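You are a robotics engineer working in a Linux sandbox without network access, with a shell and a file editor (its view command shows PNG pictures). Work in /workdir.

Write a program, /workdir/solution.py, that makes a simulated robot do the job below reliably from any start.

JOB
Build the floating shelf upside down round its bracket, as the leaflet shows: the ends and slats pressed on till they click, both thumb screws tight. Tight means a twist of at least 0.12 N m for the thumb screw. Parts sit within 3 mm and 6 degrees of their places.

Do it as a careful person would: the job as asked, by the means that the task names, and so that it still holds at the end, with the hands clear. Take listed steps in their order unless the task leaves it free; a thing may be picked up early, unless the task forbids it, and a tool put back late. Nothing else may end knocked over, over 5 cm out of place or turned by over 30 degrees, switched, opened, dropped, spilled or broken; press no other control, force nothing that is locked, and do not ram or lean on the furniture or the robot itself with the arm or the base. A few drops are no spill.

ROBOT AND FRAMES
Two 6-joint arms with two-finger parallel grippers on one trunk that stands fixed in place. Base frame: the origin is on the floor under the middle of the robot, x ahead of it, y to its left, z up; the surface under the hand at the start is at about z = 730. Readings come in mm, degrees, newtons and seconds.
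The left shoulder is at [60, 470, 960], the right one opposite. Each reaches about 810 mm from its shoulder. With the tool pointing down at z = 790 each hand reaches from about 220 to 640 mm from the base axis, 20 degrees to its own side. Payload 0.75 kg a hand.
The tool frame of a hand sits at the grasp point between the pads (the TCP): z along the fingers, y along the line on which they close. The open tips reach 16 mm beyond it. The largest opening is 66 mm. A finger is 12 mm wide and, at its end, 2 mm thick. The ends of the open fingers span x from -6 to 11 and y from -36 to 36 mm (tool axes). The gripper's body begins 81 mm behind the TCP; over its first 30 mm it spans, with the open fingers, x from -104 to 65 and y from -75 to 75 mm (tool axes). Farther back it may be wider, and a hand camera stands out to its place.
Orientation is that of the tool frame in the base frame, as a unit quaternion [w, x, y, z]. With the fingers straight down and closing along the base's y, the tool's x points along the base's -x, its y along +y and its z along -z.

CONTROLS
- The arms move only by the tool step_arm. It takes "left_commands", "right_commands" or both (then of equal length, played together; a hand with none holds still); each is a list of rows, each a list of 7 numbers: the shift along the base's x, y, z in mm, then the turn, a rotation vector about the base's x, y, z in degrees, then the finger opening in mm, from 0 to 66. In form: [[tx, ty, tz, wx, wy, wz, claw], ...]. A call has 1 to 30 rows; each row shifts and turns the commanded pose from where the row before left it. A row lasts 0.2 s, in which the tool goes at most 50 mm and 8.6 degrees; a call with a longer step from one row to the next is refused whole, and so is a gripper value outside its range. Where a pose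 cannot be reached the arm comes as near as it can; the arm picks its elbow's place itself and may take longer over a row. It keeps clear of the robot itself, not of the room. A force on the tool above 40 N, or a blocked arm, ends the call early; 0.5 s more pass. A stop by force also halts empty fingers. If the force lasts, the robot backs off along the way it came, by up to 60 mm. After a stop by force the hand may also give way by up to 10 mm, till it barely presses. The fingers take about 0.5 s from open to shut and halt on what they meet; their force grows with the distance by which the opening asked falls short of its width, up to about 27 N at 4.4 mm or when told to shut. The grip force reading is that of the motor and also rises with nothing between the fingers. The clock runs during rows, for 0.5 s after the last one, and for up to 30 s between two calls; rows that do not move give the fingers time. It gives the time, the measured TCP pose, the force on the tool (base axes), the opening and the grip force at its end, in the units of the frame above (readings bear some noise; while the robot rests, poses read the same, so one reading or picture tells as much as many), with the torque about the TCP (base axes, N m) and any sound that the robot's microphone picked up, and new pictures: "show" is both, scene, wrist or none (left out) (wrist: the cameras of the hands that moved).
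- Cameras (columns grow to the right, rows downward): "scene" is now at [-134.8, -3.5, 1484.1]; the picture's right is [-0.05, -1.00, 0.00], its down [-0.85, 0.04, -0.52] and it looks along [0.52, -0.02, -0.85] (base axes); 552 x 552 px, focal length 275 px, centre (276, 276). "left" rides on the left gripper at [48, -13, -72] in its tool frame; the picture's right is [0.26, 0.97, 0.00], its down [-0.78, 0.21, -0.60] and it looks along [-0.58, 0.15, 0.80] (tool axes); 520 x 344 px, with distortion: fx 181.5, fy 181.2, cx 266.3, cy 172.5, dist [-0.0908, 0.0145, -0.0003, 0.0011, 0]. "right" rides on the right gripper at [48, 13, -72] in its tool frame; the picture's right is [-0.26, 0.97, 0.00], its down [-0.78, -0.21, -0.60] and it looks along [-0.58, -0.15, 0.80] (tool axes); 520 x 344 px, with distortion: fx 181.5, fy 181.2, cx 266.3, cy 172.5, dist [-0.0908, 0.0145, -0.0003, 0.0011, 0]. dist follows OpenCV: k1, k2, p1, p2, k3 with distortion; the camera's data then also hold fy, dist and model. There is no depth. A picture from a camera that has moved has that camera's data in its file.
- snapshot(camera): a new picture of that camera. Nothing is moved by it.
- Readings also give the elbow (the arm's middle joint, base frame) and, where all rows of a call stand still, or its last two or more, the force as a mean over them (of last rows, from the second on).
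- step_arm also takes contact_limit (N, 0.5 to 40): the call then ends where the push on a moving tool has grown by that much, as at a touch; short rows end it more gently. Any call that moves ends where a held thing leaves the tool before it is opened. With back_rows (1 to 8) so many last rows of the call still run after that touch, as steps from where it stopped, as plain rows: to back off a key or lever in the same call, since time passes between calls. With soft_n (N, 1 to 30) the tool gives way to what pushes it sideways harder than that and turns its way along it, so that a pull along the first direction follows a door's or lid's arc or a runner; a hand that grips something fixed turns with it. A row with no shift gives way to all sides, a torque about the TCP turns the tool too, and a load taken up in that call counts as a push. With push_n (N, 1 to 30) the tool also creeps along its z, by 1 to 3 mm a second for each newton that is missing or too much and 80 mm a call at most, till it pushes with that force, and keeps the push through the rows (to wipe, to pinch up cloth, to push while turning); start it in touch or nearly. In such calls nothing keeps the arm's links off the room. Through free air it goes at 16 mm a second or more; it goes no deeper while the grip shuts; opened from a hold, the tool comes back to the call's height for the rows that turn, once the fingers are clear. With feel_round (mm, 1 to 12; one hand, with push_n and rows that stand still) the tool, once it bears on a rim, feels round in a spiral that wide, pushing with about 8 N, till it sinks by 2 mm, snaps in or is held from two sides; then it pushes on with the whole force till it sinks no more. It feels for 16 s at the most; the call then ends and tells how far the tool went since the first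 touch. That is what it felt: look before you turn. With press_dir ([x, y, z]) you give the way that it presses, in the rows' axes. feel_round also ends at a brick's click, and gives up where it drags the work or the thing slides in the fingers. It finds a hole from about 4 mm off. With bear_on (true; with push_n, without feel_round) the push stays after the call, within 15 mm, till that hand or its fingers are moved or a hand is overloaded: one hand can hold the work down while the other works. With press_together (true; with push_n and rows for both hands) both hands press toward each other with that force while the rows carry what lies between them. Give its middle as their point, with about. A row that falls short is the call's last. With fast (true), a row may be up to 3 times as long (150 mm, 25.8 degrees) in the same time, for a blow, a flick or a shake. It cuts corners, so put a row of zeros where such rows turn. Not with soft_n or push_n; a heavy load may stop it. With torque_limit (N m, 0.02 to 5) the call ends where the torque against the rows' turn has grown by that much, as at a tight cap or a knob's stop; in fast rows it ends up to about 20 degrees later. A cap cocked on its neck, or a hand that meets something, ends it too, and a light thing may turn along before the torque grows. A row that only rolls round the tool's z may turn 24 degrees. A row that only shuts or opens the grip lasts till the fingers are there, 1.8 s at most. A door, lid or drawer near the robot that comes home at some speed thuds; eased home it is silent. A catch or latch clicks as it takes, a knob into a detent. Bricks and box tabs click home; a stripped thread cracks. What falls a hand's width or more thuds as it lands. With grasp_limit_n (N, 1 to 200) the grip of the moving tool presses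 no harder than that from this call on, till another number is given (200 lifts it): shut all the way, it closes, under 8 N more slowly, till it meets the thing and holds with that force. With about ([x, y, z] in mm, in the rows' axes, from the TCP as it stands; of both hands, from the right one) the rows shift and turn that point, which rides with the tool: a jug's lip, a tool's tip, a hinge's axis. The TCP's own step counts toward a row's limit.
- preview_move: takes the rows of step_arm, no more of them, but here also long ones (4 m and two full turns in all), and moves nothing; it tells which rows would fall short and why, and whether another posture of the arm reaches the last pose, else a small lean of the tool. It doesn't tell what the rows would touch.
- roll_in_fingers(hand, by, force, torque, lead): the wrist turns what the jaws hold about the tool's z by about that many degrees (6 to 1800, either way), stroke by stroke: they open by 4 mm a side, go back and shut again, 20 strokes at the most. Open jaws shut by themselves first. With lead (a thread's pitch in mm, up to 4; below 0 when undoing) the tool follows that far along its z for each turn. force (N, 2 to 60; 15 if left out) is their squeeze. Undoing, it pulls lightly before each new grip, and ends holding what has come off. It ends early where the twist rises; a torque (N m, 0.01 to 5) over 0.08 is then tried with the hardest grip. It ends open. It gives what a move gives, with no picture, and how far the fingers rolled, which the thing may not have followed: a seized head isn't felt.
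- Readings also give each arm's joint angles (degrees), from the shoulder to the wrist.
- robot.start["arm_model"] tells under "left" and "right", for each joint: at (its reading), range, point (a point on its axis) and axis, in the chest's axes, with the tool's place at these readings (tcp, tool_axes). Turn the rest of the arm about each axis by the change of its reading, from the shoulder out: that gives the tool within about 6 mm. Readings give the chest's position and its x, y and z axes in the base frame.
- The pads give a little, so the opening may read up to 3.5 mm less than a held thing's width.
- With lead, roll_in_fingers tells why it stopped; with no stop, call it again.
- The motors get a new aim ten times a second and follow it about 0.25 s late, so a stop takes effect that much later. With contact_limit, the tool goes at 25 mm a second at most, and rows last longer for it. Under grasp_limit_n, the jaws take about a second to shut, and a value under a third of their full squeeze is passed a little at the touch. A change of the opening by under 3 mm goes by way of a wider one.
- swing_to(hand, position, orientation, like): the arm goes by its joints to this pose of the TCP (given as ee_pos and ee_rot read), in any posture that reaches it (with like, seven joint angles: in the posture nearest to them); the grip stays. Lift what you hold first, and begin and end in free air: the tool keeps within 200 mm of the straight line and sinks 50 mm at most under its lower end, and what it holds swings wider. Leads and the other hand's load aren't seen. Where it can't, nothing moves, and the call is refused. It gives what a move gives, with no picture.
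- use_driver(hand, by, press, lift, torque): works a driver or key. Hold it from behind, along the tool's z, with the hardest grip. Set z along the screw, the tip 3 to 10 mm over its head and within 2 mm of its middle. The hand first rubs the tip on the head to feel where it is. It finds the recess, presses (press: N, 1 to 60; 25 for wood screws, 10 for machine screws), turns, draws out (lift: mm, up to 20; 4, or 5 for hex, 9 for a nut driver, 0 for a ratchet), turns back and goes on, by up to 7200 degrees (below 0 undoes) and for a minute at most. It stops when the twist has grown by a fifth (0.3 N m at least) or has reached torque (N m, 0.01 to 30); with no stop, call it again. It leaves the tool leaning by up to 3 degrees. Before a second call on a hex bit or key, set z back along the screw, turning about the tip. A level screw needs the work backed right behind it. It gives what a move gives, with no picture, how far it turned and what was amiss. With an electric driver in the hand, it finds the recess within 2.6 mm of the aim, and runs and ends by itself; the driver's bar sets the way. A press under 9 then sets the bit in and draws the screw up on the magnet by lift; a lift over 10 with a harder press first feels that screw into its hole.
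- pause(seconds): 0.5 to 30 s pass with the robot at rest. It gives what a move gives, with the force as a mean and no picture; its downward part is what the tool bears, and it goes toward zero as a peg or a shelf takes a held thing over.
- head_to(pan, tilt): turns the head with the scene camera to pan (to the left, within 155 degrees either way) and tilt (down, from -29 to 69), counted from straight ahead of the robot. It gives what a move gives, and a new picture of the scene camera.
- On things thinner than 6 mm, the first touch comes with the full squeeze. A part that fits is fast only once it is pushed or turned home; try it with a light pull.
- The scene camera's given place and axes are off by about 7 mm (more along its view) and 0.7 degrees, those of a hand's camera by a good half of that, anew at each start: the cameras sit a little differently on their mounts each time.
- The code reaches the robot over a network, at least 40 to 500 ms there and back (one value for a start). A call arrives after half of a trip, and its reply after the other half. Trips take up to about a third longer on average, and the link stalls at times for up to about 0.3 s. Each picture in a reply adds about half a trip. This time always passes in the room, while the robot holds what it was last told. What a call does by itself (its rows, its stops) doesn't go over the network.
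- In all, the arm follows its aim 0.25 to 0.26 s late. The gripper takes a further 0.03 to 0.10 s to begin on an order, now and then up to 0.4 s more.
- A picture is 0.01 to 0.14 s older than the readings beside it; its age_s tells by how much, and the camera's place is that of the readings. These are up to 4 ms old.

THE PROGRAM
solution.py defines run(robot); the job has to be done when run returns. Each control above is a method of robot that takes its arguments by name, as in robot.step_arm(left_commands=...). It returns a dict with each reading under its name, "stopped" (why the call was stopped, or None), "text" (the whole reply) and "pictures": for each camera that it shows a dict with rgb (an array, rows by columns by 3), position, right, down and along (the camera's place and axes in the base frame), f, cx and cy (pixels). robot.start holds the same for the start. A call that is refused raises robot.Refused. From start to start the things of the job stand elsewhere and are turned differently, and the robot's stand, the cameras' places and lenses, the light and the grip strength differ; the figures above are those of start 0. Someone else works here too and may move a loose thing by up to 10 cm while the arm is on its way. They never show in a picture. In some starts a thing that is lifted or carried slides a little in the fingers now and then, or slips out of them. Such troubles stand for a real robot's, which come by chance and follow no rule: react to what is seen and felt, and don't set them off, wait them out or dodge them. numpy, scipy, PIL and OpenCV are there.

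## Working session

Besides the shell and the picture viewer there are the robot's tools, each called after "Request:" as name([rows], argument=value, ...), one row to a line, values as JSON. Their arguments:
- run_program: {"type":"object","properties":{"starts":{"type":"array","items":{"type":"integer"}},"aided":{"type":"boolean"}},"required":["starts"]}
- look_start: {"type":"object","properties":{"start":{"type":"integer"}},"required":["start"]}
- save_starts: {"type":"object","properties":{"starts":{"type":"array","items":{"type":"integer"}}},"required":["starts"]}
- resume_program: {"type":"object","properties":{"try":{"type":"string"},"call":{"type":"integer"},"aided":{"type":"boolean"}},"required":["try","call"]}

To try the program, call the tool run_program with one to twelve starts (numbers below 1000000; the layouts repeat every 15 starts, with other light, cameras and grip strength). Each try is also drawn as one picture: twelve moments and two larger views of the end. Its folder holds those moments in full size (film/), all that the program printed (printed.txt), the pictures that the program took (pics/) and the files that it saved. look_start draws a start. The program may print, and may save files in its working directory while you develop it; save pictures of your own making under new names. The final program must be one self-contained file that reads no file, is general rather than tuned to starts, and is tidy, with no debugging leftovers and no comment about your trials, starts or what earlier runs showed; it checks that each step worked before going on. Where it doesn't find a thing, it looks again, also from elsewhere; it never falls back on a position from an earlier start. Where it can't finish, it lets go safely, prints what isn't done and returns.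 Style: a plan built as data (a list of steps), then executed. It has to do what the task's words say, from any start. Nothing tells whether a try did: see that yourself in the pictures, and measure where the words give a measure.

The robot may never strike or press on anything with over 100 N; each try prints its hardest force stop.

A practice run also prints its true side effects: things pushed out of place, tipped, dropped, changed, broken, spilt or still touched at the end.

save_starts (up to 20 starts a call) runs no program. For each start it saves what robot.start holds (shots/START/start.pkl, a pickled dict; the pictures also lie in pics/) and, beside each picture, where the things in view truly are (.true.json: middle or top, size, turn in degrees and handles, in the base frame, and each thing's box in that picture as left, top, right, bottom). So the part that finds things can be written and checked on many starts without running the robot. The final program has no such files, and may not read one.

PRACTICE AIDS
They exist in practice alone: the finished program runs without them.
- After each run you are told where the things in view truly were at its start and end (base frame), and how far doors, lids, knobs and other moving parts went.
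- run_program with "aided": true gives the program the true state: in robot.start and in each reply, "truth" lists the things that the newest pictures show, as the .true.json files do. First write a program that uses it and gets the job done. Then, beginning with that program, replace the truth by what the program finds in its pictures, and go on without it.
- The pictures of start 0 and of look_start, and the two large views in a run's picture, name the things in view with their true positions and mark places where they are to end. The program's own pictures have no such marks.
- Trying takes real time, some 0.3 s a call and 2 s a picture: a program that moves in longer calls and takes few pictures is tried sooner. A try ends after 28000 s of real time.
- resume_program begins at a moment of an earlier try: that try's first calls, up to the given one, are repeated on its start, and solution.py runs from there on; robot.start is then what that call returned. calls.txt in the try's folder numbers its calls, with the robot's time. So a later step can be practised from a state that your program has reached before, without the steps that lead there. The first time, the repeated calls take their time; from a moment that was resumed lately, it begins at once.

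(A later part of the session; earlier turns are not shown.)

```bash
cd /workdir; cat src/a_math.py src/b_shapes.py src/c_parts.py src/g_scene.py
```

```text
"""Builds the floating shelf upside down round its bracket.

Lengths are in mm and angles in degrees. A pose is a 4 x 4 matrix. Things are found by
fitting edge models to the pictures, and the same fits correct the arms' readings.
"""
import collections
import copy
import functools
import itertools
import re

import cv2
import numpy as np
from scipy.linalg import block_diag
from scipy.spatial import ConvexHull
from scipy.spatial.transform import Rotation

# ---------------------------------------------------------------- poses

X, Y, Z = np.eye(3)


def pose(rotation=None, place=(0, 0, 0)):
    result = np.eye(4)
    result[:3, 3] = place
    if rotation is not None:
        result[:3, :3] = rotation
    return result


def shift(x=0.0, y=0.0, z=0.0):
    return pose(None, (x, y, z))


def rotation_of(vector):
    """The rotation matrix of a rotation vector."""
    x, y, z = np.radians(vector)
    angle = np.sqrt(x * x + y * y + z * z) + 1e-12
    k = np.array([[0, -z, y], [z, 0, -x], [-y, x, 0]]) / angle
    return np.eye(3) + np.sin(angle) * k + (1 - np.cos(angle)) * k @ k


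def vector_of(matrix):
    return Rotation.from_matrix(matrix[:3, :3]).as_rotvec(degrees=True)


def turn(axis, angle):
    return pose(rotation_of(axis * angle))


def inverse(a):
    return pose(a[:3, :3].T, -a[:3, :3].T @ a[:3, 3])


def carry(a, points):
    return np.asarray(points, float) @ a[:3, :3].T + a[:3, 3]


def twist(step):
    return pose(rotation_of(step[3:]), step[:3])


def gap(a, b):
    """The shift and turn, in a's own axes, that lead from pose a to pose b."""
    step = inverse(a) @ b
    return np.r_[step[:3, 3], vector_of(step)]


def moved(a, step):
    """Pose a shifted along the base's axes."""
    return pose(None, step) @ a


def norm(v):
    return np.linalg.norm(v, axis=-1)


def unit(v):
    return v / (norm(v)[..., None] + 1e-12)


def heading(a):
    return np.degrees(np.arctan2(a[1, 0], a[0, 0]))


def tilt(a):
    """The angle between a pose's z axis and the vertical."""
    return np.degrees(np.arccos(a[..., 2, 2].clip(-1, 1)))


def between(a, b, share):
    """The pose at that share of the straight way from a to b."""
    return a @ twist(gap(a, b) * share)


def squared(matrix):
    """The rotation nearest to a matrix."""
    u, _, v = np.linalg.svd(matrix)
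    return u @ v


class Link:
    """A pose that a fit may change. A chain of links places a thing or a camera."""

    def __init__(self, value):
        self.value = np.array(value, float)


def end_of(chain):
    result = np.eye(4)
    for link in chain:
        result = result @ link.value
    return result


# ---------------------------------------------------------------- shapes

EDGE_STEP = 2.0


def corners(box):
    return np.array(list(itertools.product(box[0:2], box[2:4], box[4:6])), float)


def ring(x, y, z, radius, count=16):
    angles = np.arange(count) * 2 * np.pi / count
    return np.c_[x + radius * np.cos(angles), y + radius * np.sin(angles), np.full(count, z)]


def outline(points):
    return list(zip(points, np.roll(points, -1, 0)))


def carve(boxes, cuts):
    """The edges and the filled cells of a union of boxes less some other boxes."""
    every = np.array(list(boxes) + list(cuts), float)
    ticks = [np.unique(every[:, 2 * k:2 * k + 2]) for k in range(3)]
    middles = np.stack(np.meshgrid(*[(t[1:] + t[:-1]) / 2 for t in ticks], indexing="ij"), -1)
    inside = [((middles > box[::2]) & (middles < box[1::2])).all(-1) for box in every]
    filled = np.any(inside[:len(boxes)], 0) & ~np.any(inside[len(boxes):], 0)
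    edges = []
    for k in range(3):
        u, v = [axis for axis in range(3) if axis != k]
        cells = np.pad(np.moveaxis(filled, k, 2), 1).astype(int)
        creased = (cells[1:, 1:] + cells[:-1, 1:] + cells[1:, :-1] + cells[:-1, :-1]) % 2
        changes = np.diff(creased, axis=2)
        for (i, j, first), (_, _, last) in zip(np.argwhere(changes > 0), np.argwhere(changes < 0)):
            ends = np.zeros((2, 3))
            ends[:, u], ends[:, v], ends[:, k] = ticks[u][i], ticks[v][j], ticks[k][[first, last]]
            edges.append(ends)
    solids, left = [], filled.copy()
    while left.any():
        low = np.argwhere(left)[0]
        high = low + 1
        for k in range(3):
            while high[k] < filled.shape[k]:
                wider = high + np.eye(3, dtype=int)[k]
                if not filled[tuple(map(slice, low, wider))].all():
                    break
                high = wider
        left[tuple(map(slice, low, high))] = False
        solids.append([ticks[k][i] for k in range(3) for i in (low[k], high[k])])
    return edges, solids


class Shape:
    """Edges to look for, and convex solids that hide edges and stand in the way.

    Boxes and cuts are (x0, x1, y0, y1, z0, z1), pins (x, y, radius, z0, z1), holes
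    (x, y, z, radius), lines pairs of points and hulls lists of points.
    """

    def __init__(self, boxes=(), cuts=(), pins=(), holes=(), lines=(), hulls=()):
        edges, cells = carve(boxes, cuts) if boxes else ([], [])
        edges += list(lines)
        hulls = [np.array(hull, float) for hull in hulls] + [corners(cell) for cell in cells]
        for x, y, radius, low, high in pins:
            hulls.append(np.r_[ring(x, y, low, radius), ring(x, y, high, radius)])
            edges += outline(ring(x, y, low, radius)) + outline(ring(x, y, high, radius))
        for hole in holes:
            edges += outline(ring(*hole, 12))
        self.pins, self.edges, self.hulls = pins, np.array(edges, float).reshape(-1, 2, 3), hulls
        self.points, self.steps, self.owners = self.sample(self.edges)
        self.corners = np.concatenate(hulls)
        self.low, self.high = self.corners.min(0), self.corners.max(0)
        faces = [np.unique(ConvexHull(hull).equations.round(6), axis=0) for hull in hulls]
        most = max(map(len, faces))
        self.planes = np.array([np.resize(face, (most, 4)) for face in faces], np.float32)

    def surround(self, margin):
        """A box that leaves a margin round the shape."""
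        return Shape([np.c_[self.low - margin, self.high + margin].ravel()])

    @staticmethod
    def sample(edges):
        spans = edges[:, 1] - edges[:, 0]
        counts = np.maximum(1, np.round(norm(spans) / EDGE_STEP)).astype(int)
        which = np.repeat(np.arange(len(edges)), counts)
        place = np.arange(counts.sum()) - np.repeat(np.cumsum(counts) - counts, counts) + 0.5
        steps = (spans / counts[:, None])[which]
        return edges[which, 0] + steps * place[:, None], steps, which

    def marks(self, eye):
        """Points on the edges and on the pins' outlines as seen from eye, their steps and their edges."""
        if not self.pins:
            return self.points, self.steps, self.owners
        sides = []
        for x, y, radius, low, high in self.pins:
            away = eye[:2] - (x, y)
            spread = np.arccos(min(1.0, radius / (norm(away) + 1e-9)))
            for angle in np.arctan2(away[1], away[0]) + np.array([spread, -spread]):
                u, v = x + radius * np.cos(angle), y + radius * np.sin(angle)
                sides.append([(u, v, low), (u, v, high)])
        points, steps, owners = self.sample(np.array(sides))
        return np.r_[self.points, points], np.r_[self.steps, steps], np.r_[self.owners, owners + len(self.edges)]

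    def hides(self, eye, points, grow=-0.1):
        """Whether the shape lies between the eye and each of the points."""
        rays = points - eye + 1e-9
        first, second = (self.low - 2 - eye) / rays, (self.high + 2 - eye) / rays
        result = (np.minimum(first, second).max(1).clip(0) < np.maximum(first, second).min(1).clip(None, 1))
        if result.any():
            normals = self.planes[..., :3]
            start = normals @ eye.astype(np.float32) + self.planes[..., 3] - grow
            rate = np.tensordot(rays[result].astype(np.float32), normals, (1, 2))
            crossing = -start / np.where(rate == 0, 1e-9, rate)
            enter = np.where(rate < 0, crossing, 0).max(2).clip(0)
            leave = np.where(rate >= 0, crossing, 1).min(2).clip(None, 1)
            result[result] = (enter < leave).any(1)
        return result

    def clearance(self, points):
        """A lower bound of each point's distance from the shape, below zero inside it."""
        result = np.maximum(self.low - points, points - self.high).max(1)
        near = result < 25
        if near.any():
            heights = np.tensordot(points[near].astype(np.float32), self.planes[..., :3], (1, 2))
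            result[near] = (heights + self.planes[..., 3]).max(2).min(1)
        return result


# ---------------------------------------------------------------- the parts
# Each part's origin is the middle of its foot, with x along its length and z up. The panel,
# the bracket and the board have y along their length and x away from the robot.

TABLE_Z, BOARD_Z = 730.0, 739.0
BLOCK_DEPTH, THREAD_START, THREAD_END = 20.0, 14.0, 20.0
GROOVES, DOWELS, ARMS = (-60, 0, 60), (-163, 163), (-110, 110)

FITTINGS = [(128, 160, 265, 385, 0, 24), (-82, -72, -130, 130, 0, 8.5), (-115, -105, -388, -198, 0, 12),
            (105, 115, -388, -198, 0, 12)]
BLOCK_HOLES = [(144, y, 24) for y in (295, 355)]
BOARD, STOCKED = (Shape([(-175, 175, -400, 400, -9, 0), *FITTINGS, *slats], holes=[(*at, 3.5) for at in BLOCK_HOLES])
                  for slats in ([], [(-170, 170, y - 27.5, y + 27.5, 12, 18) for y in (-248, -338)]))
PANEL = Shape([(-60, 60, -170, 170, 0, 10), (52, 60, -170, 170, 10, 48)],
              [(-52.4, 44.4, y - 6.35, y + 6.35, 5, 11) for y in GROOVES],
              pins=[(x, y, 3, 10, 16) for x in (-39, 31) for y in DOWELS])
RIB = Shape([(-48, 48, -6, 6, 0, 37)], [(-6.5, 6.5, -7, 7, 21, 38)])
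SPAR = Shape([(-150, 150, -6, 6, 0, 32)], [(x - 6.6, x + 6.6, -7, 7, -1, 17.7) for x in GROOVES]
             + [(x - 8.4, x + 8.4, -7, 7, 8.2, 25) for x in ARMS])
END = Shape([(-55.6, 55.6, -7, 7, 0, 32)], pins=[(x, 0, 3, 32, 36.5) for x in (-28, 28)])
BRACKET = Shape([(-50, -46, -152, 152, 0, 31)] + [(-46, 50, y - 7.5, y + 7.5, 8.5, 23.5) for y in ARMS],
                holes=[(-23.5, y, 23.5, 4.2) for y in ARMS])
SLAT = Shape([(-170, 170, -27.5, 27.5, 0, 6)], holes=[(x, 0, 6, 3.3) for x in DOWELS])
DRILLED = Shape([(-170, 170, -27.5, 27.5, 0, 6)],
                holes=[(x, 0, 6, 3.3) for x in DOWELS] + [(x, 0, 6, r) for x in ARMS for r in (3, 6.5)])
SCREW = Shape(pins=[(0, 0, 2.5, 0, 20), (0, 0, 11.2, 20, 31)])
KIT = [("panel", PANEL, 1), ("rib", RIB, 3), ("spar", SPAR, 1), ("end", END, 2), ("bracket", BRACKET, 1),
       ("plain slat", SLAT, 1), ("drilled slat", DRILLED, 1), ("thumb screw", SCREW, 2)]

# A finger's own axes are the tool's x, the tool's z, and outward from its pad.
FINGER = Shape(
    lines=[((-1.25, 16.35, 0), (-23.57, -45.66, 6.22)), ((-1.25, 16.0, 0.07), (8.3, 16.38, 0)),
           ((8.38, 16.64, 1.87), (17.84, -29.73, 22.06))],
    hulls=[[(-1.2, 16, 0.1), (8.2, 16, 0.1), (-1.2, 16, 1.8), (8.2, 16, 1.8), (-26, -53, 7), (-26, -53, 16),
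            (15, -38, 5.5), (20, -42, 26), (-12, -57, 27), (15, -57, 7)],
           np.r_[ring(21, -50, 7, 7.5, 8), ring(21, -50, 26, 7.5, 8)], corners((-16, 19.5, -82, -56, 7, 27))])


def finger_pose(side, opening):
    return pose(np.array([[1, 0, 0], [0, 0, side], [0, 1, 0]]), (0, side * opening / 2, 0))
# ---------------------------------------------------------------- what is known about the bench

MOUNT_SPREAD = (2, 2, 7, 0.4, 0.4, 0.4)
PINCH = shift(3.5, 0, 10)


class Part:
    """A part that lies on the bench (on nothing), is held (on an arm) or rides on the panel.

    While it is held it has a grasp, and a refuge where it can be left. Once it is seen to sit in its
    place it has a seat, and once it has clicked or is tight it is fast.
    """

    grow = -0.1

    def __init__(self, name, shape, place=np.eye(4)):
        self.name, self.shape, self.link, self.on = name, shape, Link(place), None
        self.grasp, self.refuge = None, None
        self.found, self.seat, self.fast, self.turned, self.absences = False, None, False, False, 0

    @property
    def chain(self):
        return (self.link,) if self.on is None else (self.on.link, self.link)

    @property
    def pose(self):
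        return end_of(self.chain)

    @property
    def middle(self):
        return carry(self.pose, (self.shape.low + self.shape.high) / 2)

    @property
    def length(self):
        return self.pose[:3, np.argmax(self.shape.high - self.shape.low)]

    def put(self, place, on=None):
        self.on, self.found, self.absences = on, True, 0
        self.link.value = place if on is None else inverse(on.link.value) @ place

    def lose(self):
        """Keeps the pose only as the place from which to search."""
        self.put(self.pose)
        self.found, self.seat, self.fast = False, None, False

    def level_spread(self, side, angle, height=0.0, lean=0.0):
        """A spread in the plane of the bench."""
        return seen_from(inverse(self.pose) @ shift(*self.middle), (side, side, height, lean, lean, angle))

    def loose_spread(self, size):
        """A spread for a part that is not held. A screw may lean any way."""
        return self.level_spread(size, size, 0.4 * size, size) if self.shape is SCREW else self.level_spread(size, size)

    def held_spread(self, size):
        """A spread between the fingers, where a part slides and swings more than it twists."""
        spread = np.array([size, 0.2, size, 0.4 + self.grasp.droop * size, 1.5 * size, 0.4])
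        return seen_from(inverse(self.link.value) @ PINCH, spread)

    def square_to_pads(self, share=1.0):
        """Takes a held part to lie flat and in the middle between the pads."""
        now, meant = inverse(self.link.value) @ PINCH, self.grasp.pose @ PINCH
        closing = meant[:3, 1]
        swing = np.degrees(np.cross(now[:3, 1], closing)) * (0 if self.grasp.droop else share)
        place = now[:3, 3] + closing * (closing @ (meant - now)[:3, 3]) * share
        self.link.value = PINCH @ inverse(pose(rotation_of(swing) @ now[:3, :3], place))


def fingers_of(arm):
    return [Body(FINGER, [arm.link, Link(finger_pose(side, arm.width))], 1.0) for side in (-1, 1)]


class Bench:
    """The arms, the board and the parts."""

    def __init__(self, robot):
        self.robot, self.random, self.surveyed, self.target = robot, np.random.default_rng(0), False, None
        self.kit = [Part(name, shape) for name, shape, count in KIT for _ in range(count)]
        self.board, self.panel = Part("board", BOARD), self.kit[0]
        self.left, self.right = self.arms = [Arm(robot, hand) for hand in SIDES]
        self.left.other, self.right.other = self.right, self.left
        self.leg, self.failed_legs, self.searches = None, [], 0

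    @property
    def trunk(self):
        """The pose of the robot's own stand, as the arms' errors put it."""
        left, right = (arm.errors[6:9] for arm in self.arms)
        return shift(*(left + right) / 2) @ turn(Z, np.degrees((right - left)[0] / 940))

    @property
    def parts(self):
        return [part for part in self.kit if part.found and (self.panel.found or part.on is not self.panel)]

    @property
    def bodies(self):
        return [self.board, *self.parts] if self.board.found else []

    def missing(self, name=None):
        return [part for part in self.kit if not part.found and name in (None, part.name)]

    def loose(self, name=None):
        """The parts that are still to be taken."""
        return [part for part in self.parts if part is not self.panel and part.seat is None
                and not isinstance(part.on, Arm) and name in (None, part.name)]

    def part_in(self, seat):
        return next((part for part in self.kit if part.seat is seat), None)

    def view(self, arm):
        picture = self.robot.snapshot(camera=arm.hand)["pictures"][arm.hand]
        fingers = fingers_of(arm) + (fingers_of(arm.other) if arm.other.held else [])
        return View(picture, [arm.link, arm.mount], self.bodies, fingers)

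    def calibrate_camera(self, arm):
        """Finds where the camera sits on the hand, from the edges of the fingers."""
        views = []
        for opening in (10, 30, FULL_OPENING):
            arm.grip(opening)
            views.append(self.view(arm))
            views[-1].bodies = views[-1].fingers
        Fit(views, None, {arm.mount: MOUNT_SPREAD}).seek().refine((2.0, 1.3, 0.8))

    def look(self, arm, sought=None, view=None):
        """Corrects the arm and the parts by a new picture. Sought parts (part: spread) may be far off."""
        view, sought = view or self.view(arm), sought or {}
        spreads = {arm.link: arm.spread()}
        spreads.update({part.link: part.level_spread(0.5, 0.4) for part in self.parts if part.on is None})
        spreads.update({part.link: spread for part, spread in sought.items()})
        if arm.held:
            self.check_hold(view, arm.held)
        fit = Fit([view], [body for body in self.bodies if body is not arm.held], spreads)
        if norm(spreads[arm.link][3:]).max() > 0.4:
            fit.seek([arm.link], [body for body in fit.bodies if body not in sought])
        for part in sought:
            fit.seek([part.link], [body for body in self.bodies if part.link in body.chain])
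        arm.learn(fit.refine().doubt(arm.link))
        self.count_absences(view)
        return view

    def count_absences(self, view):
        """Counts for each loose part the pictures in a row that should show it well and do not."""
        for part in self.loose():
            if norm(part.middle - view.pose[:3, 3]) < 300:
                share, count = agreement([view], part)
                if count > 0.15 * len(part.shape.points):
                    part.absences = 0 if share > 0.42 else part.absences + (share < 0.3)

    @staticmethod
    def check_hold(view, part):
        """Follows a part in the fingers, and takes it to have slid only if that fits clearly better."""
        part.square_to_pads(0.5)
        before = part.link.value
        Fit([view], [part], {part.link: part.held_spread(0.25)}).refine()
        kept, score = part.link.value, agreement([view], part)[0]
        part.link.value = before
        Fit([view], [part], {part.link: part.held_spread(2.5)}).seek()
        Fit([view], [part], {part.link: part.held_spread(0.4)}).refine()
        if agreement([view], part)[0] < score + 0.05:
            part.link.value = kept

    def check(self, arm, part, size=1.3):
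        """Looks at a part, and takes it to have been pushed far only if that fits clearly better."""
        view = self.look(arm, {part: part.loose_spread(size)})
        kept, score = part.link.value, agreement([view], part)[0]
        Fit([view], [part], {part.link: part.level_spread(9, 3)}).seek().refine()
        if agreement([view], part)[0] < score + 0.06:
            part.link.value = kept
        else:
            view = self.look(arm, {part: part.loose_spread(1.3)})
        share, count = agreement([view], part)
        if share < 0.36 and count > 0.1 * len(part.shape.points):
            part.lose()
            raise Trouble(f"the {part.name} is not where it was")
```

```bash
cd /workdir; cat src/f_arm.py src/e_kinematics.py; cat dev/hooks.py dev/build.py
```

```text
# ---------------------------------------------------------------- moving an arm

FULL_OPENING = 66.0
ROWS_PER_CALL = 30
PLAY = np.array([0.09, 1.1, 0.3, 0.12, 0.1, 0.06])
STIFFNESS = np.array([3000, 3900, 6000, 2700, 2700, 2000])
# How wrong the readings may be: six joint angles, the shoulder's place and tilt, and a
# passing error at the tool that is forgotten as the arm moves on.
ERROR_SPREAD = np.array([1.3, 0.2, 0.4, 2.2, 1.6, 2.2, 14, 14, 4, 0.2, 0.25, 0.4, 0.4, 0.5, 0.1, 0.1, 0.1])
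PASSING = slice(11, 17)


class Trouble(Exception):
    """A step did not work as planned."""


def tool_reading(reply, hand):
    w, x, y, z = reply[hand + "_ee_rot"]
    return pose(Rotation.from_quat([x, y, z, w]).as_matrix(), reply[hand + "_ee_pos"])


def camera_reading(picture):
    return pose(squared(np.stack([picture["right"], picture["down"], picture["along"]], 1)), picture["position"])


class Arm:
    """One arm. Poses that go in and out are true ones: the readings' errors are allowed for."""

    def __init__(self, robot, hand):
        self.robot, self.hand, self.other = robot, hand, None
        self.forget()
        self.mount = Link(inverse(tool_reading(robot.start, hand)) @ camera_reading(robot.start["pictures"][hand]))
        self.joints, self.held, self.clicks = None, None, 0
        self.reply = robot.start
        self.read(robot.start)
        self.start_afresh()
        self.command[:3, :3], self.opening = DOWN[:3, :3], FULL_OPENING

    def forget(self):
        self.errors, self.doubt = np.zeros(len(ERROR_SPREAD)), np.diag(ERROR_SPREAD ** 2)

    def true_pose(self, joints, errors=None):
        errors = self.errors if errors is None else errors
        return self.footing(errors) @ forward(self.hand, joints + errors[:6]) @ twist(errors[PASSING])

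    def footing(self, errors):
        return shift(*shoulder(self.hand)) @ twist(np.r_[errors[6:11], 0]) @ shift(*-shoulder(self.hand))

    def joints_for(self, target, near=None):
        plain = inverse(self.footing(self.errors)) @ target @ inverse(twist(self.errors[PASSING]))
        return solve(self.hand, plain, near) - self.errors[:6]

    @property
    def pose(self):
        return self.link.value

    @property
    def torque(self):
        return np.array(self.reply[self.hand + "_ft_torque"])

    def read(self, reply):
        sign = -SIDES[self.hand]
        rough = np.delete(reply[self.hand + "_joint angles"], 2) * (sign, 1, 1, sign, 1, sign)
        joints = solve(self.hand, tool_reading(reply, self.hand), rough)
        joints = rough if np.isnan(joints).any() else joints
        if self.joints is not None:
            keep = np.ones(len(ERROR_SPREAD))
            keep[PASSING] = np.exp(-norm(joints - self.joints) / 40)
            self.errors = self.errors * keep
            self.doubt = self.doubt * np.outer(keep, keep) + np.diag(ERROR_SPREAD ** 2 * (1 - keep ** 2))
        self.joints, self.link = joints, Link(self.true_pose(joints))
        self.width, self.squeeze = reply[self.hand + "_gripper_width"], reply[self.hand + "_grip_force"]

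    def call(self, control, **options):
        try:
            self.reply = getattr(self.robot, control)(**options)
        except self.robot.Refused as refusal:
            self.start_afresh()
            raise Trouble(f"a move of the {self.hand} arm was refused: {refusal}") from refusal
        self.read(self.reply)
        self.other.read(self.reply)
        self.clicks += len(re.findall(r"snap|click", "".join(re.findall(r"heard:.*", self.reply["text"]))))
        return self.reply

    def error_rates(self):
        here = self.true_pose(self.joints)
        return np.array([gap(here, self.true_pose(self.joints, self.errors + step * 0.01)) * 100
                         for step in np.eye(len(self.errors))]).T

    def spread(self):
        """How far the tool may be from where it is thought to be."""
        rates = self.error_rates()
        return np.linalg.cholesky(rates @ self.doubt @ rates.T + np.diag([0.1, 0.1, 0.1, 0.04, 0.04, 0.04]) ** 2)

    def learn(self, doubt):
        """Takes in where a picture has put the tool's link, and the covariance left by that picture."""
        rates, spread = self.error_rates(), self.spread()
        before = spread @ spread.T
        gain = self.doubt @ rates.T @ np.linalg.inv(before)
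        self.errors = self.errors + gain @ gap(self.true_pose(self.joints), self.pose)
        self.doubt = self.doubt - gain @ (before - doubt) @ gain.T

    def send(self, aims, rest=0, **options):
        """Commands these joint angles, one row each, then some rows of rest."""
        rows, sag = [], np.nan_to_num(solve(self.hand, self.command, self.aim) - self.aim)
        for self.aim in aims:
            here, last = forward(self.hand, self.aim + sag), self.command
            step = np.r_[here[:3, 3] - last[:3, 3], vector_of(here @ inverse(last))]
            rolls = not step[:3].round(1).any() and norm(np.cross(step[3:], last[:3, 2])) < 0.1
            count = int(max(norm(step[:3]) / 49, norm(step[3:]) / (23 if rolls else 8.5))) + 1
            step = np.r_[(step[:3] / count).round(1), (step[3:] / count).round(2)]
            rows += [[*map(float, step), self.opening]] * count
            self.command = pose(rotation_of(step[3:] * count) @ last[:3, :3], last[:3, 3] + step[:3] * count)
        rows += [[0.0] * 6 + [float(self.opening)]] * rest
        for first in range(0, len(rows), ROWS_PER_CALL):
            reply = self.call("step_arm", **{self.hand + "_commands": rows[first:first + ROWS_PER_CALL]}, **options)
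            if reply["stopped"] or "out of reach" in reply["text"]:
                self.start_afresh()
                raise Trouble(f"the {self.hand} arm was stopped: {reply['stopped'] or 'it does not reach'}")

    def start_afresh(self):
        """Takes the commanded pose to be the measured one."""
        self.aim, self.wound, self.command = self.joints, np.zeros(6), forward(self.hand, self.joints)

    def pin_command(self):
        """In free air, makes the commanded pose exactly what it is thought to be."""
        x, y, z, w = Rotation.from_matrix(self.command[:3, :3]).as_quat()
        self.call("swing_to", hand=self.hand, position=self.command[:3, 3].tolist(), orientation=[w, x, y, z],
                  like=list(self.reply[self.hand + "_joint angles"]))

    def relax(self):
        """Eases each joint into the middle of its play, where the shaking of a roll does not move it."""
        self.send(list(np.linspace(self.aim, self.joints, 7)[1:]))

    def roll_to(self, angle, stride=20.0, **options):
        """Turns the last joint alone."""
        angles = np.linspace(self.aim[5], angle, int(abs(angle - self.aim[5]) / stride) + 2)[1:]
        self.send([np.r_[self.aim[:5], each] for each in angles], **options)

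    def follow(self, path, rest=0, push=None, **options):
        """Goes through these joint angles, leading each joint by the play that its friction takes up.

        With push, a force and a torque about the tool, the joints' springs are wound up to give it.
        """
        if np.isnan(path).any():
            raise Trouble(f"the {self.hand} arm does not reach")
        aims, lean = [], ((self.aim - self.wound - self.joints) / PLAY).clip(-1, 1)
        self.wound = np.zeros(6)
        if push is not None:
            self.wound = jacobian(self.hand, path[-1]).T @ (push * np.repeat([np.degrees(1), 1], 3)) / STIFFNESS
        start = since = self.joints
        for last, joints in zip([self.joints, *path], path):
            since = np.where((joints - last) * lean < 0, last, since)
            lean = (lean + (joints - last) / 0.15).clip(-1, 1)
            lean[1] = 1 if self.wound[1] > 0 else lean[1]
            aims.append(joints + lean * PLAY + self.wound)
        self.send(aims, rest, **options)
        if push is None:
            slid, lead = (abs(lean) == 1) & ((self.joints - since) * lean > 0.12), self.aim - self.joints
            trust = min(0.3 + abs(self.joints - start).max() / 10, 1)
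            self.aim = self.aim + trust * (np.where(slid, lean * PLAY, lead.clip(-PLAY, PLAY)) - lead)

    def through(self, tools, **options):
        """Goes through some poses, one row for each."""
        path = [self.joints]
        for tool in tools:
            path.append(self.joints_for(tool, path[-1]))
        self.follow(path[1:], **options)

    def glide(self, target, stride=8.0, **options):
        """Goes straight to a pose, by about a stride's length in each row."""
        step = gap(self.pose, target)
        count = int(max(norm(step[:3]) / stride, norm(step[3:]) / (stride / 2))) + 1
        self.through([between(self.pose, target, (k + 1) / count) for k in range(count)], **options)

    def miss(self, target, lever=50.0):
        """How far points that lie a lever's length from the tool are from where they should be."""
        step = gap(self.pose, target)
        return np.hypot(norm(step[:3]), lever * np.radians(norm(step[3:])))

    def go(self, target, within=2.5, stride=8.0, lever=50.0, tries=4):
        """Goes straight to a pose and corrects till it is near enough. Tells whether it got there."""
        for _ in range(tries):
            if self.miss(target, lever) < within:
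                break
            self.glide(target, stride, rest=int(self.miss(target) > 12))
        return self.miss(target, lever) < within

    def grip(self, opening, **options):
        self.opening = float(np.clip(opening, 0, FULL_OPENING))
        self.send([], rest=2, **options)
# ---------------------------------------------------------------- the arms' geometry

SIDES = {"left": 1, "right": -1}
UPPER_ARM, FOREARM, HAND = np.array([59.7, 0, 300.0]), 300.0, 199.7
EASY_LOW, EASY_HIGH = np.array([-120, -60, 33, -150, 14, -165]), np.array([120, 66, 160, 150, 119, 165])
DOWN = pose(np.diag([-1.0, 1, -1]))


def shoulder(hand):
    return np.array([60.0, 470.0 * SIDES[hand], 960.0])


def skeleton(hand, joints):
    """A point on each joint's axis, those axes, and the tool's pose."""
    axes, frames, frame = [], [], np.eye(3)
    for axis, angle in zip((Z, Y, Y, Z, Y, Z), joints):
        frame = frame @ rotation_of(axis * angle)
        axes.append(frame @ axis)
        frames.append(frame)
    base = shoulder(hand)
    elbow = base + frames[1] @ UPPER_ARM
    wrist = elbow + frames[2][:, 2] * FOREARM
    return np.array([base, base, elbow, wrist, wrist, wrist]), np.array(axes), pose(frame, wrist + frame[:, 2] * HAND)


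def forward(hand, joints):
    return skeleton(hand, joints)[2]


def solve(hand, tool, near=None):
    """The joint angles for a tool pose or a stack of them, NaN where it is out of reach.

    With near, they are in the posture that is nearest to those angles.
    """
    wrist = tool[..., :3, 3] - tool[..., :3, 2] * HAND - shoulder(hand)
    span, upper = norm(wrist), norm(UPPER_ARM)
    span = np.where((span > 50) & (span < upper + FOREARM), span, np.nan)
    waist = np.arctan2(wrist[..., 1], wrist[..., 0])
    slope = np.arctan2(norm(wrist[..., :2]), wrist[..., 2])
    first = slope - np.arccos((upper ** 2 + span ** 2 - FOREARM ** 2) / (2 * upper * span))
    second = slope + np.arccos((FOREARM ** 2 + span ** 2 - upper ** 2) / (2 * FOREARM * span))
    first = first - np.arctan2(UPPER_ARM[0], UPPER_ARM[2])
    across = np.stack([-np.sin(waist), np.cos(waist), 0 * waist], -1)
    along = np.stack([np.sin(second) * np.cos(waist), np.sin(second) * np.sin(waist), np.cos(second)], -1)
    rest = np.stack([np.cross(across, along), across, along], -2) @ tool[..., :3, :3]
    joints = np.degrees(np.stack([waist, first, second - first, np.arctan2(rest[..., 1, 2], rest[..., 0, 2]),
                                  np.arccos(rest[..., 2, 2].clip(-1, 1)),
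                                  np.arctan2(rest[..., 2, 1], -rest[..., 2, 0])], -1))
    if near is None:
        return joints
    both = np.array([joints, joints * (1, 1, 1, 1, -1, 1) + (0, 0, 0, 180, 0, 180)])
    both = near + (both - near + 180) % 360 - 180
    return both[norm(both - near).argmin()]


def jacobian(hand, joints):
    """The tool's shift and turn, along the base's axes, for one degree of each joint."""
    points, axes, tool = skeleton(hand, joints)
    return np.r_[np.radians(np.cross(axes, tool[:3, 3] - points)).T, axes.T]


import pickle,os,time,traceback
np.set_printoptions(precision=2,suppress=True,linewidth=220)
START=int(os.getcwd().split('start')[-1]) if 'start' in os.getcwd() else 0
LOG=open('dev.txt','w',buffering=1) if 'start' in os.getcwd() else None
STATE={'t':0,'n':0,'calls':0}
def NOTE(*a): pass
def say(*a): print('[%d c%d]'%(STATE['t'],STATE['calls']),*[('%.2f'%x if isinstance(x,(float,np.floating)) else re.sub(r'(?<=\[) +|(?<= ) +| +(?=\])','',str(x))) for x in a],file=LOG)
def _draw(view,s=1.5):
    im=cv2.resize(np.ascontiguousarray(view.rgb[...,::-1]),None,fx=s,fy=s,interpolation=cv2.INTER_CUBIC)
    for m in gather([view],None,2,4):
        hit=(m.strength*np.exp(-.5*(m.offsets/.9)**4)).max(1)
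        for p,h in zip(m.pixels,hit): cv2.circle(im,tuple(np.int32(((p+.5)*s-.5)*16)),12,(0,255,0) if h>.3 else (255,0,255),-1,cv2.LINE_AA,4)
    return np.ascontiguousarray(im[::-1,::-1]) if view.rgb.shape[0]!=view.rgb.shape[1] else im
_look=Bench.look
def _hook_look(self,arm,sought=None,*a,**k):
    t=time.process_time(); before=arm.pose; old={p:p.link.value for p in self.bodies}; v=_look(self,arm,sought,*a,**k); t=time.process_time()-t
    STATE['n']+=1; n=STATE['n']; im=_draw(v); cv2.putText(im,'%d t%d %s'%(n,STATE['t'],arm.hand),(4,14),0,.5,(0,255,255),1); cv2.imwrite('v%03d.jpg'%n,im)
    txt=' '.join('%s:%.2f/%d%s'%(p.name,*agreement([v],p),str(gap(old[p],p.link.value).round(1))+_terr(p)) for p in dict.fromkeys([*(sought or {}),*([arm.held] if arm.held else [])]) if p in old)
    txt+=''.join(' ABS:%s%d'%(p.name[:4],p.absences) for p in self.loose() if p.absences)
    say('  look',n,arm.hand[0],'%.1fs'%t,gap(before,arm.pose).round(1),'P%.2f/%d B%.2f/%d'%(*agreement([v],self.panel),*agreement([v],self.board)),txt)
    pickle.dump(dict(rgb=v.rgb,focal=v.focal,centre=v.centre,dist=v.dist,tool=arm.pose,mount=arm.mount.value,width=arm.width,hand=arm.hand,truth=STATE.get('truth'),old=[old.get(p) for p in self.parts],board=self.board.pose,joints=arm.joints,errors=arm.errors,parts=[(p.name,p.pose,'arm' if isinstance(p.on,Arm) else p.on and 'panel') for p in self.parts]),open('v%03d.pkl'%n,'wb'))
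    return v
Bench.look=_hook_look
CL=[]; _call=Arm.call
def _hook_call(self,control,**o):
    q=self.joints; r=_call(self,control,**o); CL.append((self.hand,control,o,q,self.joints,self.aim,self.wound,self.held and self.held.name,r['stopped'],r.get(self.hand+'_force'))); len(CL)%200 or pickle.dump(CL,open('cl.pkl','wb')); STATE['t']=r['t']; STATE['calls']+=1
    extra=[l for l in r['text'].split('\n') if not any(l.startswith(k) for k in ('t:','left_','right_','left j','right j','chest','head pan','truth'))]
    if extra or r['stopped']: say('  >>',control,' | '.join(extra)[:300])
    return r
Arm.call=_hook_call
_view=Bench.view
class _Tap:
    def __init__(s,r): s.r=r
    def snapshot(s,**k): x=s.r.snapshot(**k); STATE['truth']=x.get('truth') or []; return x
def _hook_view(self,arm):
    STATE['calls']+=1; r=self.robot; self.robot=_Tap(r)
    try: return _view(self,arm)
    finally: self.robot=r
def _terr(p):
    T=[x for x in STATE.get('truth',[]) if dict(slat='plain',end='end piece').get(p.name,p.name) in x['name'] and p.name!='board']
    if not T: return ''
    x=min(T,key=lambda x:norm(p.middle-x['centre'])); tilt=np.degrees(np.arccos(np.clip(p.pose[2,2],-1,1)))
    return ' E%s t%.1f/%d'%(str((p.middle-x['centre']).round(1)),tilt,x['tilt'])
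Bench.view=_hook_view
def tru(arm,*keys):
    return ' '.join('%s(%d,%d,%d)y%dt%d'%(k[0],*x['centre'],x['yaw'],x['tilt']) for k in keys for x in arm.reply.get('truth') or [] if k in x['name'])

_run=run
def run(robot):
    t=time.process_time()
    try: _run(robot)
    except Exception: say('CRASH',traceback.format_exc())
    say('END cpu',time.process_time()-t)
import glob,sys
# build.py [upto-letter] [extra files]: concatenates src into solution.py
up=sys.argv[1] if len(sys.argv)>1 else 'z'
t=''.join(open(f).read().rstrip('\n')+'\n\n\n' for f in sorted(glob.glob('/workdir/src/*.py')) if f.split('/')[-1][0]<=up)+''.join(open(f).read().rstrip('\n')+'\n\n\n' for f in sys.argv[2:])
open('/workdir/solution.py','w').write(t.rstrip('\n')+'\n'); compile(t,'solution.py','exec'); print(t.count('\n'),'lines')
```

```bash
cd /workdir; cat src/k_seating.py
```

```text
# ---------------------------------------------------------------- seating parts on the panel

MOUTH = -51.5


class Seating:
    """Moves a held part near its seat on the panel, or on another base.

    Offsets are in the seat's axes, with x and y counted away from the arm's shoulder. Dips are the
    angles by which the far end and the far side of the part hang low.
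    """

    def __init__(self, bench, arm, seat, base=None):
        self.bench, self.arm, self.part, self.seat, self.clicks = bench, arm, arm.held, seat, arm.clicks
        self.base = base or bench.panel
        way = outward(arm, self.place) @ self.place[:3, :3]
        self.signs, self.out = np.where(way < -1e-3, -1, 1), abs(way)
        self.signs[2] = 1
        self.side = np.cross(Z, self.out)

    @property
    def place(self):
        return self.base.pose @ self.seat

    @property
    def offset(self):
        return gap(self.place, self.part.pose)[:3] * self.signs

    @property
    def clicked(self):
        return self.arm.clicks > self.clicks

    def tool(self, offset, dips=(0, 0)):
        angles = -self.signs[1] * dips[1], self.signs[0] * dips[0], 0
        return tool_for(self.arm, self.place @ twist(np.r_[self.signs * offset, angles]))

    def check(self):
        if self.base is self.bench.panel:
            self.bench.check(self.arm, self.base)
        else:
            self.bench.look(self.arm)

    def hover(self, offset, dips=(0, 0), above=32):
        """Comes down to an offset, with looks on the way."""
        slope = Z - 0.2 * self.out
        travel(self.bench, self.arm, self.tool(offset + above * slope, dips), 12)
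        self.check()
        for height in (16, 7):
            self.arm.glide(self.tool(offset + height * slope, dips), 4)
            self.bench.look(self.arm)
        self.arm.glide(self.tool(offset, dips), 4)
        say('hover', offset, self.offset)

    def bear(self, spots, force, dips=(0, 0)):
        """Passes over some spots while bearing down. Tells how far the part sank."""
        height = self.offset[2]
        self.arm.through([self.tool(np.r_[spot[:2], height], dips) for spot in spots],
                         push=load(self.arm, -force * Z, self.part.pose[:3, 3]))
        say(' bear', spots[-1][:2], force, (gap(self.place, self.part.pose) * np.r_[self.signs, 1, 1, 1]).round(1), tru(self.arm, self.part.name[:4]))
        return height - self.offset[2]

    def sweep(self, rim, dips, way, dither, back=2.2):
        """Creeps along a way with a low corner bearing on the rim, and levels the part as it sinks in."""
        along, share, sunk = -back, 1.0, self.bear([-back * way] * 3, 3, dips)
        for _ in range(20):
            inside = self.offset[2] < rim - 2.2
            share = max(0.0, share - 0.34 * inside)
            step = 0.8 * (sunk < 1 or share > 0)
            spots = [(along + step * k / 6) * way + np.sin(k * np.pi / 3) * dither for k in range(1, 7)]
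            along, sunk = along + step, self.bear(spots, 3 + 1.5 * inside, np.multiply(dips, share))
            if self.clicked or along > 5 or (share == 0 and sunk < 1 and self.offset[2] < 2.5):
                break

    def leave(self, force=1.0, dips=(0, 0)):
        """Eases the load and lets go. Gives how far the part's corners are then from their places."""
        self.bear([self.offset] * 2, force, dips)
        let_go(self.bench, self.arm, self.base)
        self.part.fast = self.clicked
        return self.inspect()

    def inspect(self, spread=None):
        """Looks for the part in its seat, and gives how far its corners are from their places."""
        part = self.part
        left = part.link.value
        part.put(self.place, self.base)
        self.check()
        view = self.bench.look(self.arm, {part: spread or (0.8, 0.4, 2, 0.3, 100 / part.shape.high[0], 0.3)})
        misses = carry(part.link.value, part.shape.corners) - carry(self.seat, part.shape.corners)
        say('FINAL', part.name, gap(self.seat, part.link.value), 'high', misses[:, 2].max(), agreement([view], part))
        if agreement([view], part)[0] < 0.48 and not part.fast:
            part.link.value = left
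            part.lose()
            raise Trouble(f"the {part.name} is not seen in its place")
        return misses


def lowest(part, dips):
    """How far a part's low corner hangs under the middle of its foot."""
    return np.radians(dips) @ part.shape.high[:2]


def press(bench, point):
    """Presses on a point of the panel's axes with shut fingers. Tells whether a click was heard."""
    tools = np.array([shift(*point) @ turn(Z, way) @ turn(Y, lean) @ DOWN @ shift(-3.5, 0, -16.3)
                      for way in range(0, 360, 15) for lean in (0, 10, -10, 20, -20)])
    costs = np.array([strain(arm, bench.panel.pose @ tools) + 30 * (1 + tools[:, 2, 2]) for arm in bench.arms])
    side, index = np.unravel_index(costs.argmin(), costs.shape)
    arm, clicks = bench.arms[side], bench.arms[side].clicks
    park(bench, arm.other)
    travel(bench, arm, moved(bench.panel.pose @ tools[index], 40 * Z), 8)
    bench.check(arm, bench.panel)
    tool = bench.panel.pose @ tools[index]
    arm.grip(0)
    arm.glide(moved(tool, 4 * Z), 4)
    for force in (5, 9, 14, 20):
        if arm.clicks == clicks:
            arm.through([moved(tool, Z * (arm.pose - tool)[2, 3])] * 3, push=load(arm, -force * Z, carry(bench.panel.pose, point)))
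            say('press', force, (arm.pose - tool)[:3, 3], tru(arm, 'slat'))
    arm.through([arm.pose] * 2)
    arm.glide(moved(arm.pose, 45 * Z), 6)
    arm.grip(FULL_OPENING)
    bench.check(arm, bench.panel)
    return arm.clicks > clicks


def press_home(job, places):
    """Presses on the part at some places along its length till it clicks."""
    top = {END: 32}.get(job.part.shape, 6)
    for x in places:
        job.part.fast = job.part.fast or press(job.bench, carry(job.seat, (x, 0, top)))
    if not job.part.fast:
        raise Trouble(f"the {job.part.name} did not click")


def seat_rib(job):
    rim = 5 + lowest(job.part, (3, 3))
    job.hover((rim + 3) * Z - 2.8 * job.out, (3, 3))
    job.sweep(rim, (3, 3), job.out, 2.5 * job.side)
    job.bear([job.offset + 1.0 * X] * 3, 5)
    if job.leave()[:, 2].max() > 1.8:
        raise Trouble("the rib rides on the rim of its groove")


def seat_spar(job):
    """Pecks till the spar's notches take the ribs, then slides it along them into theirs.

    It is never slid lengthwise while it bears on the ribs, for that would roll them over.
    """
    job.hover(np.array([0, -5, 35.0]))
    for tried, x in enumerate(np.resize([0, 0.7, -0.7, 0, 1.4, -1.4, 0.4, 2.1, -2.1], 27)):
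        if tried:
            job.arm.glide(job.tool((x, -5, 42)), 4)
            if tried % 3 == 0:
                job.check()
            job.arm.glide(job.tool((x, -5, 35)), 3)
        stalls = 0
        while stalls < 2 and job.offset[2] > 25:
            stalls += job.bear([(x, -5)] * 2, 2.5 + stalls) < 1
        if job.offset[2] <= 25:
            break
    else:
        raise Trouble("the spar's notches did not take the ribs")
    for _ in range(8):
        if job.offset[2] < 15.5 or job.bear([(0, -4.5)] * 2, 4, (0, 2)) < 1:
            break
    job.sweep(14, (0, 2), Y, 0.8 * Y, 3.5)
    job.bear([(0, job.offset[1])] * 3, 6)
    if job.offset[2] > 6:
        raise Trouble("the ribs' notches did not take the spar")
    job.leave()


def seat_end(job):
    rim = 6 + lowest(job.part, (1, 2))
    job.hover((rim + 3) * Z - 2.8 * job.out, (1, 2), 40)
    job.sweep(rim, (1, 2), job.out, 2.5 * job.side)
    job.bear([job.offset] * 3, 8)
    if not job.clicked and job.offset[2] > 4:
        raise Trouble("the end did not find its dowels")
    job.leave()
    press_home(job, (0,))


def seat_bracket(job):
    """Feels for the spar's windows with the arms' tips, held a little low, and slides the bracket in."""
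    arm, part = job.arm, job.part

    def tool(x, y, z):
        return tool_for(arm, job.place @ shift(x + 50, y, z + 16) @ turn(Y, 2.5) @ shift(-50, 0, -16))

    def reach():
        """How far the arm that lags is from its place."""
        return (carry(inverse(job.place) @ part.pose, [(50, y, 16) for y in ARMS])[:, 0] - 50).min()

    travel(job.bench, arm, tool(MOUTH - 14, 0, 25), 8)
    job.check()
    try:
        for y in (0, 1, -1, 0, 2, -2, 0.5, -0.5):
            arm.glide(tool(MOUTH - 9, y, 8), 4)
            job.check()
            arm.glide(tool(MOUTH - 4, y, 3), 3)
            job.bench.look(arm)
            for k in range(7):
                arm.through([tool(MOUTH + min(k, 3) - 0.5, y + side, 2.5 - 0.8 * k) for side in (0.7, -0.7, 0)], push=np.zeros(6))
            arm.glide(tool(MOUTH + 8, y, -1), 1.5, push=np.zeros(6))
            job.check()
            say('bracket', y, reach(), tru(arm, 'bracket', 'panel'))
            if reach() > MOUTH + 4:
                break
        else:
            raise Trouble("the bracket's arms did not find the windows")
        for x in (-30, -20, -10, -3, 0, 0, 0, 0):
            if x or abs(job.offset[0]) > 0.7:
                arm.glide(tool(x, 0, -0.03 * (x - MOUTH)), 2)
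                job.check()
                say('slide', x, gap(job.place, part.pose), tru(arm, 'bracket', 'panel'))
        if reach() < -3:
            raise Trouble("the bracket stuck on its way in")
    except Trouble:
        if holds(arm, part.grasp.width):
            arm.glide(tool(MOUTH - 12, 0, 0), 3)
        raise
    job.leave()


def seat_slat(job):
    dips = (0, -3.5)
    job.hover(np.array([0, -0.5, 8.0]), dips, 40)
    job.bear([(0, 0)] * 3, 2.5, dips)
    for radius in (1.2, 2.0, 2.8, 3.4, 1.0):
        if not job.clicked:
            job.bear(ring(0, 0, 0, radius, 8), 3, dips)
    job.leave(2, dips)
    press_home(job, (150, -150))


def sink_screw(job, depth):
    """Feels for a hole with the screw's tip, lowers the screw into it and lets go. Gives its depth."""
    arm, part = job.arm, job.part
    job.hover(3 * Z, above=40)
    for radius in (0, 0.7, 1.2, 1.7, 2.2, 2.7, 1.5):
        if job.offset[2] > -2:
            job.bear(ring(0, 0, 0, radius, 6), 1.5)
    if job.offset[2] <= -2:
        arm.glide(job.tool(-8 * Z), 1.5)
        job.bench.look(arm)
    if job.offset[2] > -4:
        raise Trouble("the thumb screw did not find its hole")
    for z in (-13, -depth):
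        arm.glide(job.tool(z * Z), 1.5)
    job.bear([(0, 0)] * 2, 1)
    let_go(job.bench, arm, job.base)
    job.seat = job.seat @ shift(z=-depth)
    job.inspect((0.3, 0.3, 3.5, 1, 1, 0))


def seat_screw(job):
    sink_screw(job, THREAD_START + 2)
    job.seat = job.seat @ shift(z=job.offset[2])


def stand_screw(bench, arm, place):
    """If a pose is that of a screw in a bush or in the block, stands the held screw there."""
    holes = [(bench.panel, bush, THREAD_START + 2) for bush in bushes(bench)]
    for base, hole, depth in holes + [(bench.board, shift(*hole), BLOCK_DEPTH - 1) for hole in BLOCK_HOLES]:
        if norm((base.pose @ hole - place)[:2, 3]) < 6:
            sink_screw(Seating(bench, arm, hole @ turn(Z, heading(inverse(base.pose @ hole) @ place)), base), depth)
            return True
    return False


# ---------------------------------------------------------------- tightening

STROKE, KNOB_OPENING = 160.0, 42.0
TIGHT, WRUNG = 0.13, (0.21, 0.19, 0.16)


class Winder:
    """Turns a thumb screw that stands in its bush, stroke by stroke, with the fingers straight down."""

    def __init__(self, bench, screw):
        self.bench, self.screw = bench, screw
        tools = np.array(alike(SCREW, screw.pose @ shift(z=37.5) @ DOWN))
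        self.arm = min(bench.arms, key=lambda arm: strain(arm, tools).min())

    @property
    def depth(self):
        return (self.screw.seat - self.screw.link.value)[2, 3]

    def tool(self, roll, aside=0.0):
        joints = self.arm.joints_for(self.screw.pose @ shift(z=37.5) @ DOWN)
        if np.isnan(joints).any():
            raise Trouble("no hand reaches the thumb screw")
        return self.arm.true_pose(np.r_[joints[:5], roll]) @ shift(-aside)

    def approach(self):
        arm = self.arm
        park(self.bench, arm.other)
        travel(self.bench, arm, moved(self.tool(-STROKE), 35 * Z), 8)
        self.measure(2.5)
        arm.opening = KNOB_OPENING
        arm.glide(moved(self.tool(-STROKE), 8 * Z), 4)

    def measure(self, spread):
        self.bench.check(self.arm, self.bench.panel)
        view = self.bench.look(self.arm, {self.screw: (0, 0, spread, 0, 0, 0)})
        say('depth', self.depth, agreement([view], self.screw), tru(self.arm, 'screw', 'panel'))

    def grip(self, aside=0.0, within=1.5):
        """Shuts the fingers on the knob, which may lie aside of the axis, where it fills more of the pads."""
        arm = self.arm
        self.measure(1)
        tool = self.tool(arm.joints[5], aside)
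        if arm.miss(tool, 0) > within + 0.5:
            arm.go(tool, within, 3, lever=0, tries=6)
            arm.relax()
        say('grip', gap(tool, arm.pose))
        arm.grip(0)
        if not holds(arm, 22.4):
            raise Trouble("the fingers missed the thumb screw")

    def stroke(self):
        """Turns the screw on, and tells whether the twist has risen to that of a tight screw."""
        arm = self.arm
        self.grip()
        try:
            arm.roll_to(STROKE, 20 if self.depth < THREAD_END - 2 else 8, torque_limit=TIGHT)
            resists = False
        except Trouble:
            resists = "torque" in str(arm.reply["stopped"])
        say('stroke', resists, arm.joints[5], arm.torque, arm.width)
        arm.grip(KNOB_OPENING)
        arm.roll_to(-STROKE)
        return resists

    def restart(self):
        """Lifts a screw that has dropped past the start of its thread, and lowers it upright."""
        self.grip()
        for depth in (THREAD_START - 5, THREAD_START + 2):
            self.screw.link.value = self.screw.seat @ shift(z=-depth)
            self.arm.glide(self.tool(self.arm.joints[5]), 1.5, rest=1)
        self.arm.grip(KNOB_OPENING)
        self.arm.relax()
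        self.measure(3)

    def wring(self):
        """A stop by torque winds back, so the last turn runs on till the pads slip. Gives its twist."""
        arm = self.arm
        self.grip(3.5, 1.0)
        arm.roll_to(arm.aim[5] + 20, 2)
        reached = abs(arm.torque[2]) * holds(arm, 22.4)
        say('finish', reached, arm.torque, arm.width)
        arm.grip(KNOB_OPENING)
        arm.roll_to(-STROKE)
        return reached


def tighten(bench, step):
    winder, idle = Winder(bench, bench.part_in(step.seat)), 0
    winder.approach()
    if winder.depth > THREAD_END - 2 and not winder.screw.turned:
        winder.restart()
    for _ in range(20):
        winder.screw.turned = True
        if winder.stroke():
            winder.measure(1)
            winder.screw.fast = winder.depth > THREAD_END - 2 and any(winder.wring() > least for least in WRUNG)
        idle = idle + 1 if winder.depth > THREAD_END - 1 else 0
        if winder.screw.fast or idle > 5:
            break
    winder.arm.glide(moved(winder.arm.pose, 45 * Z), 6)
    winder.arm.grip(FULL_OPENING)
    if not winder.screw.fast:
        winder.screw.turned = False
        raise Trouble("the thumb screw did not get tight")
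```

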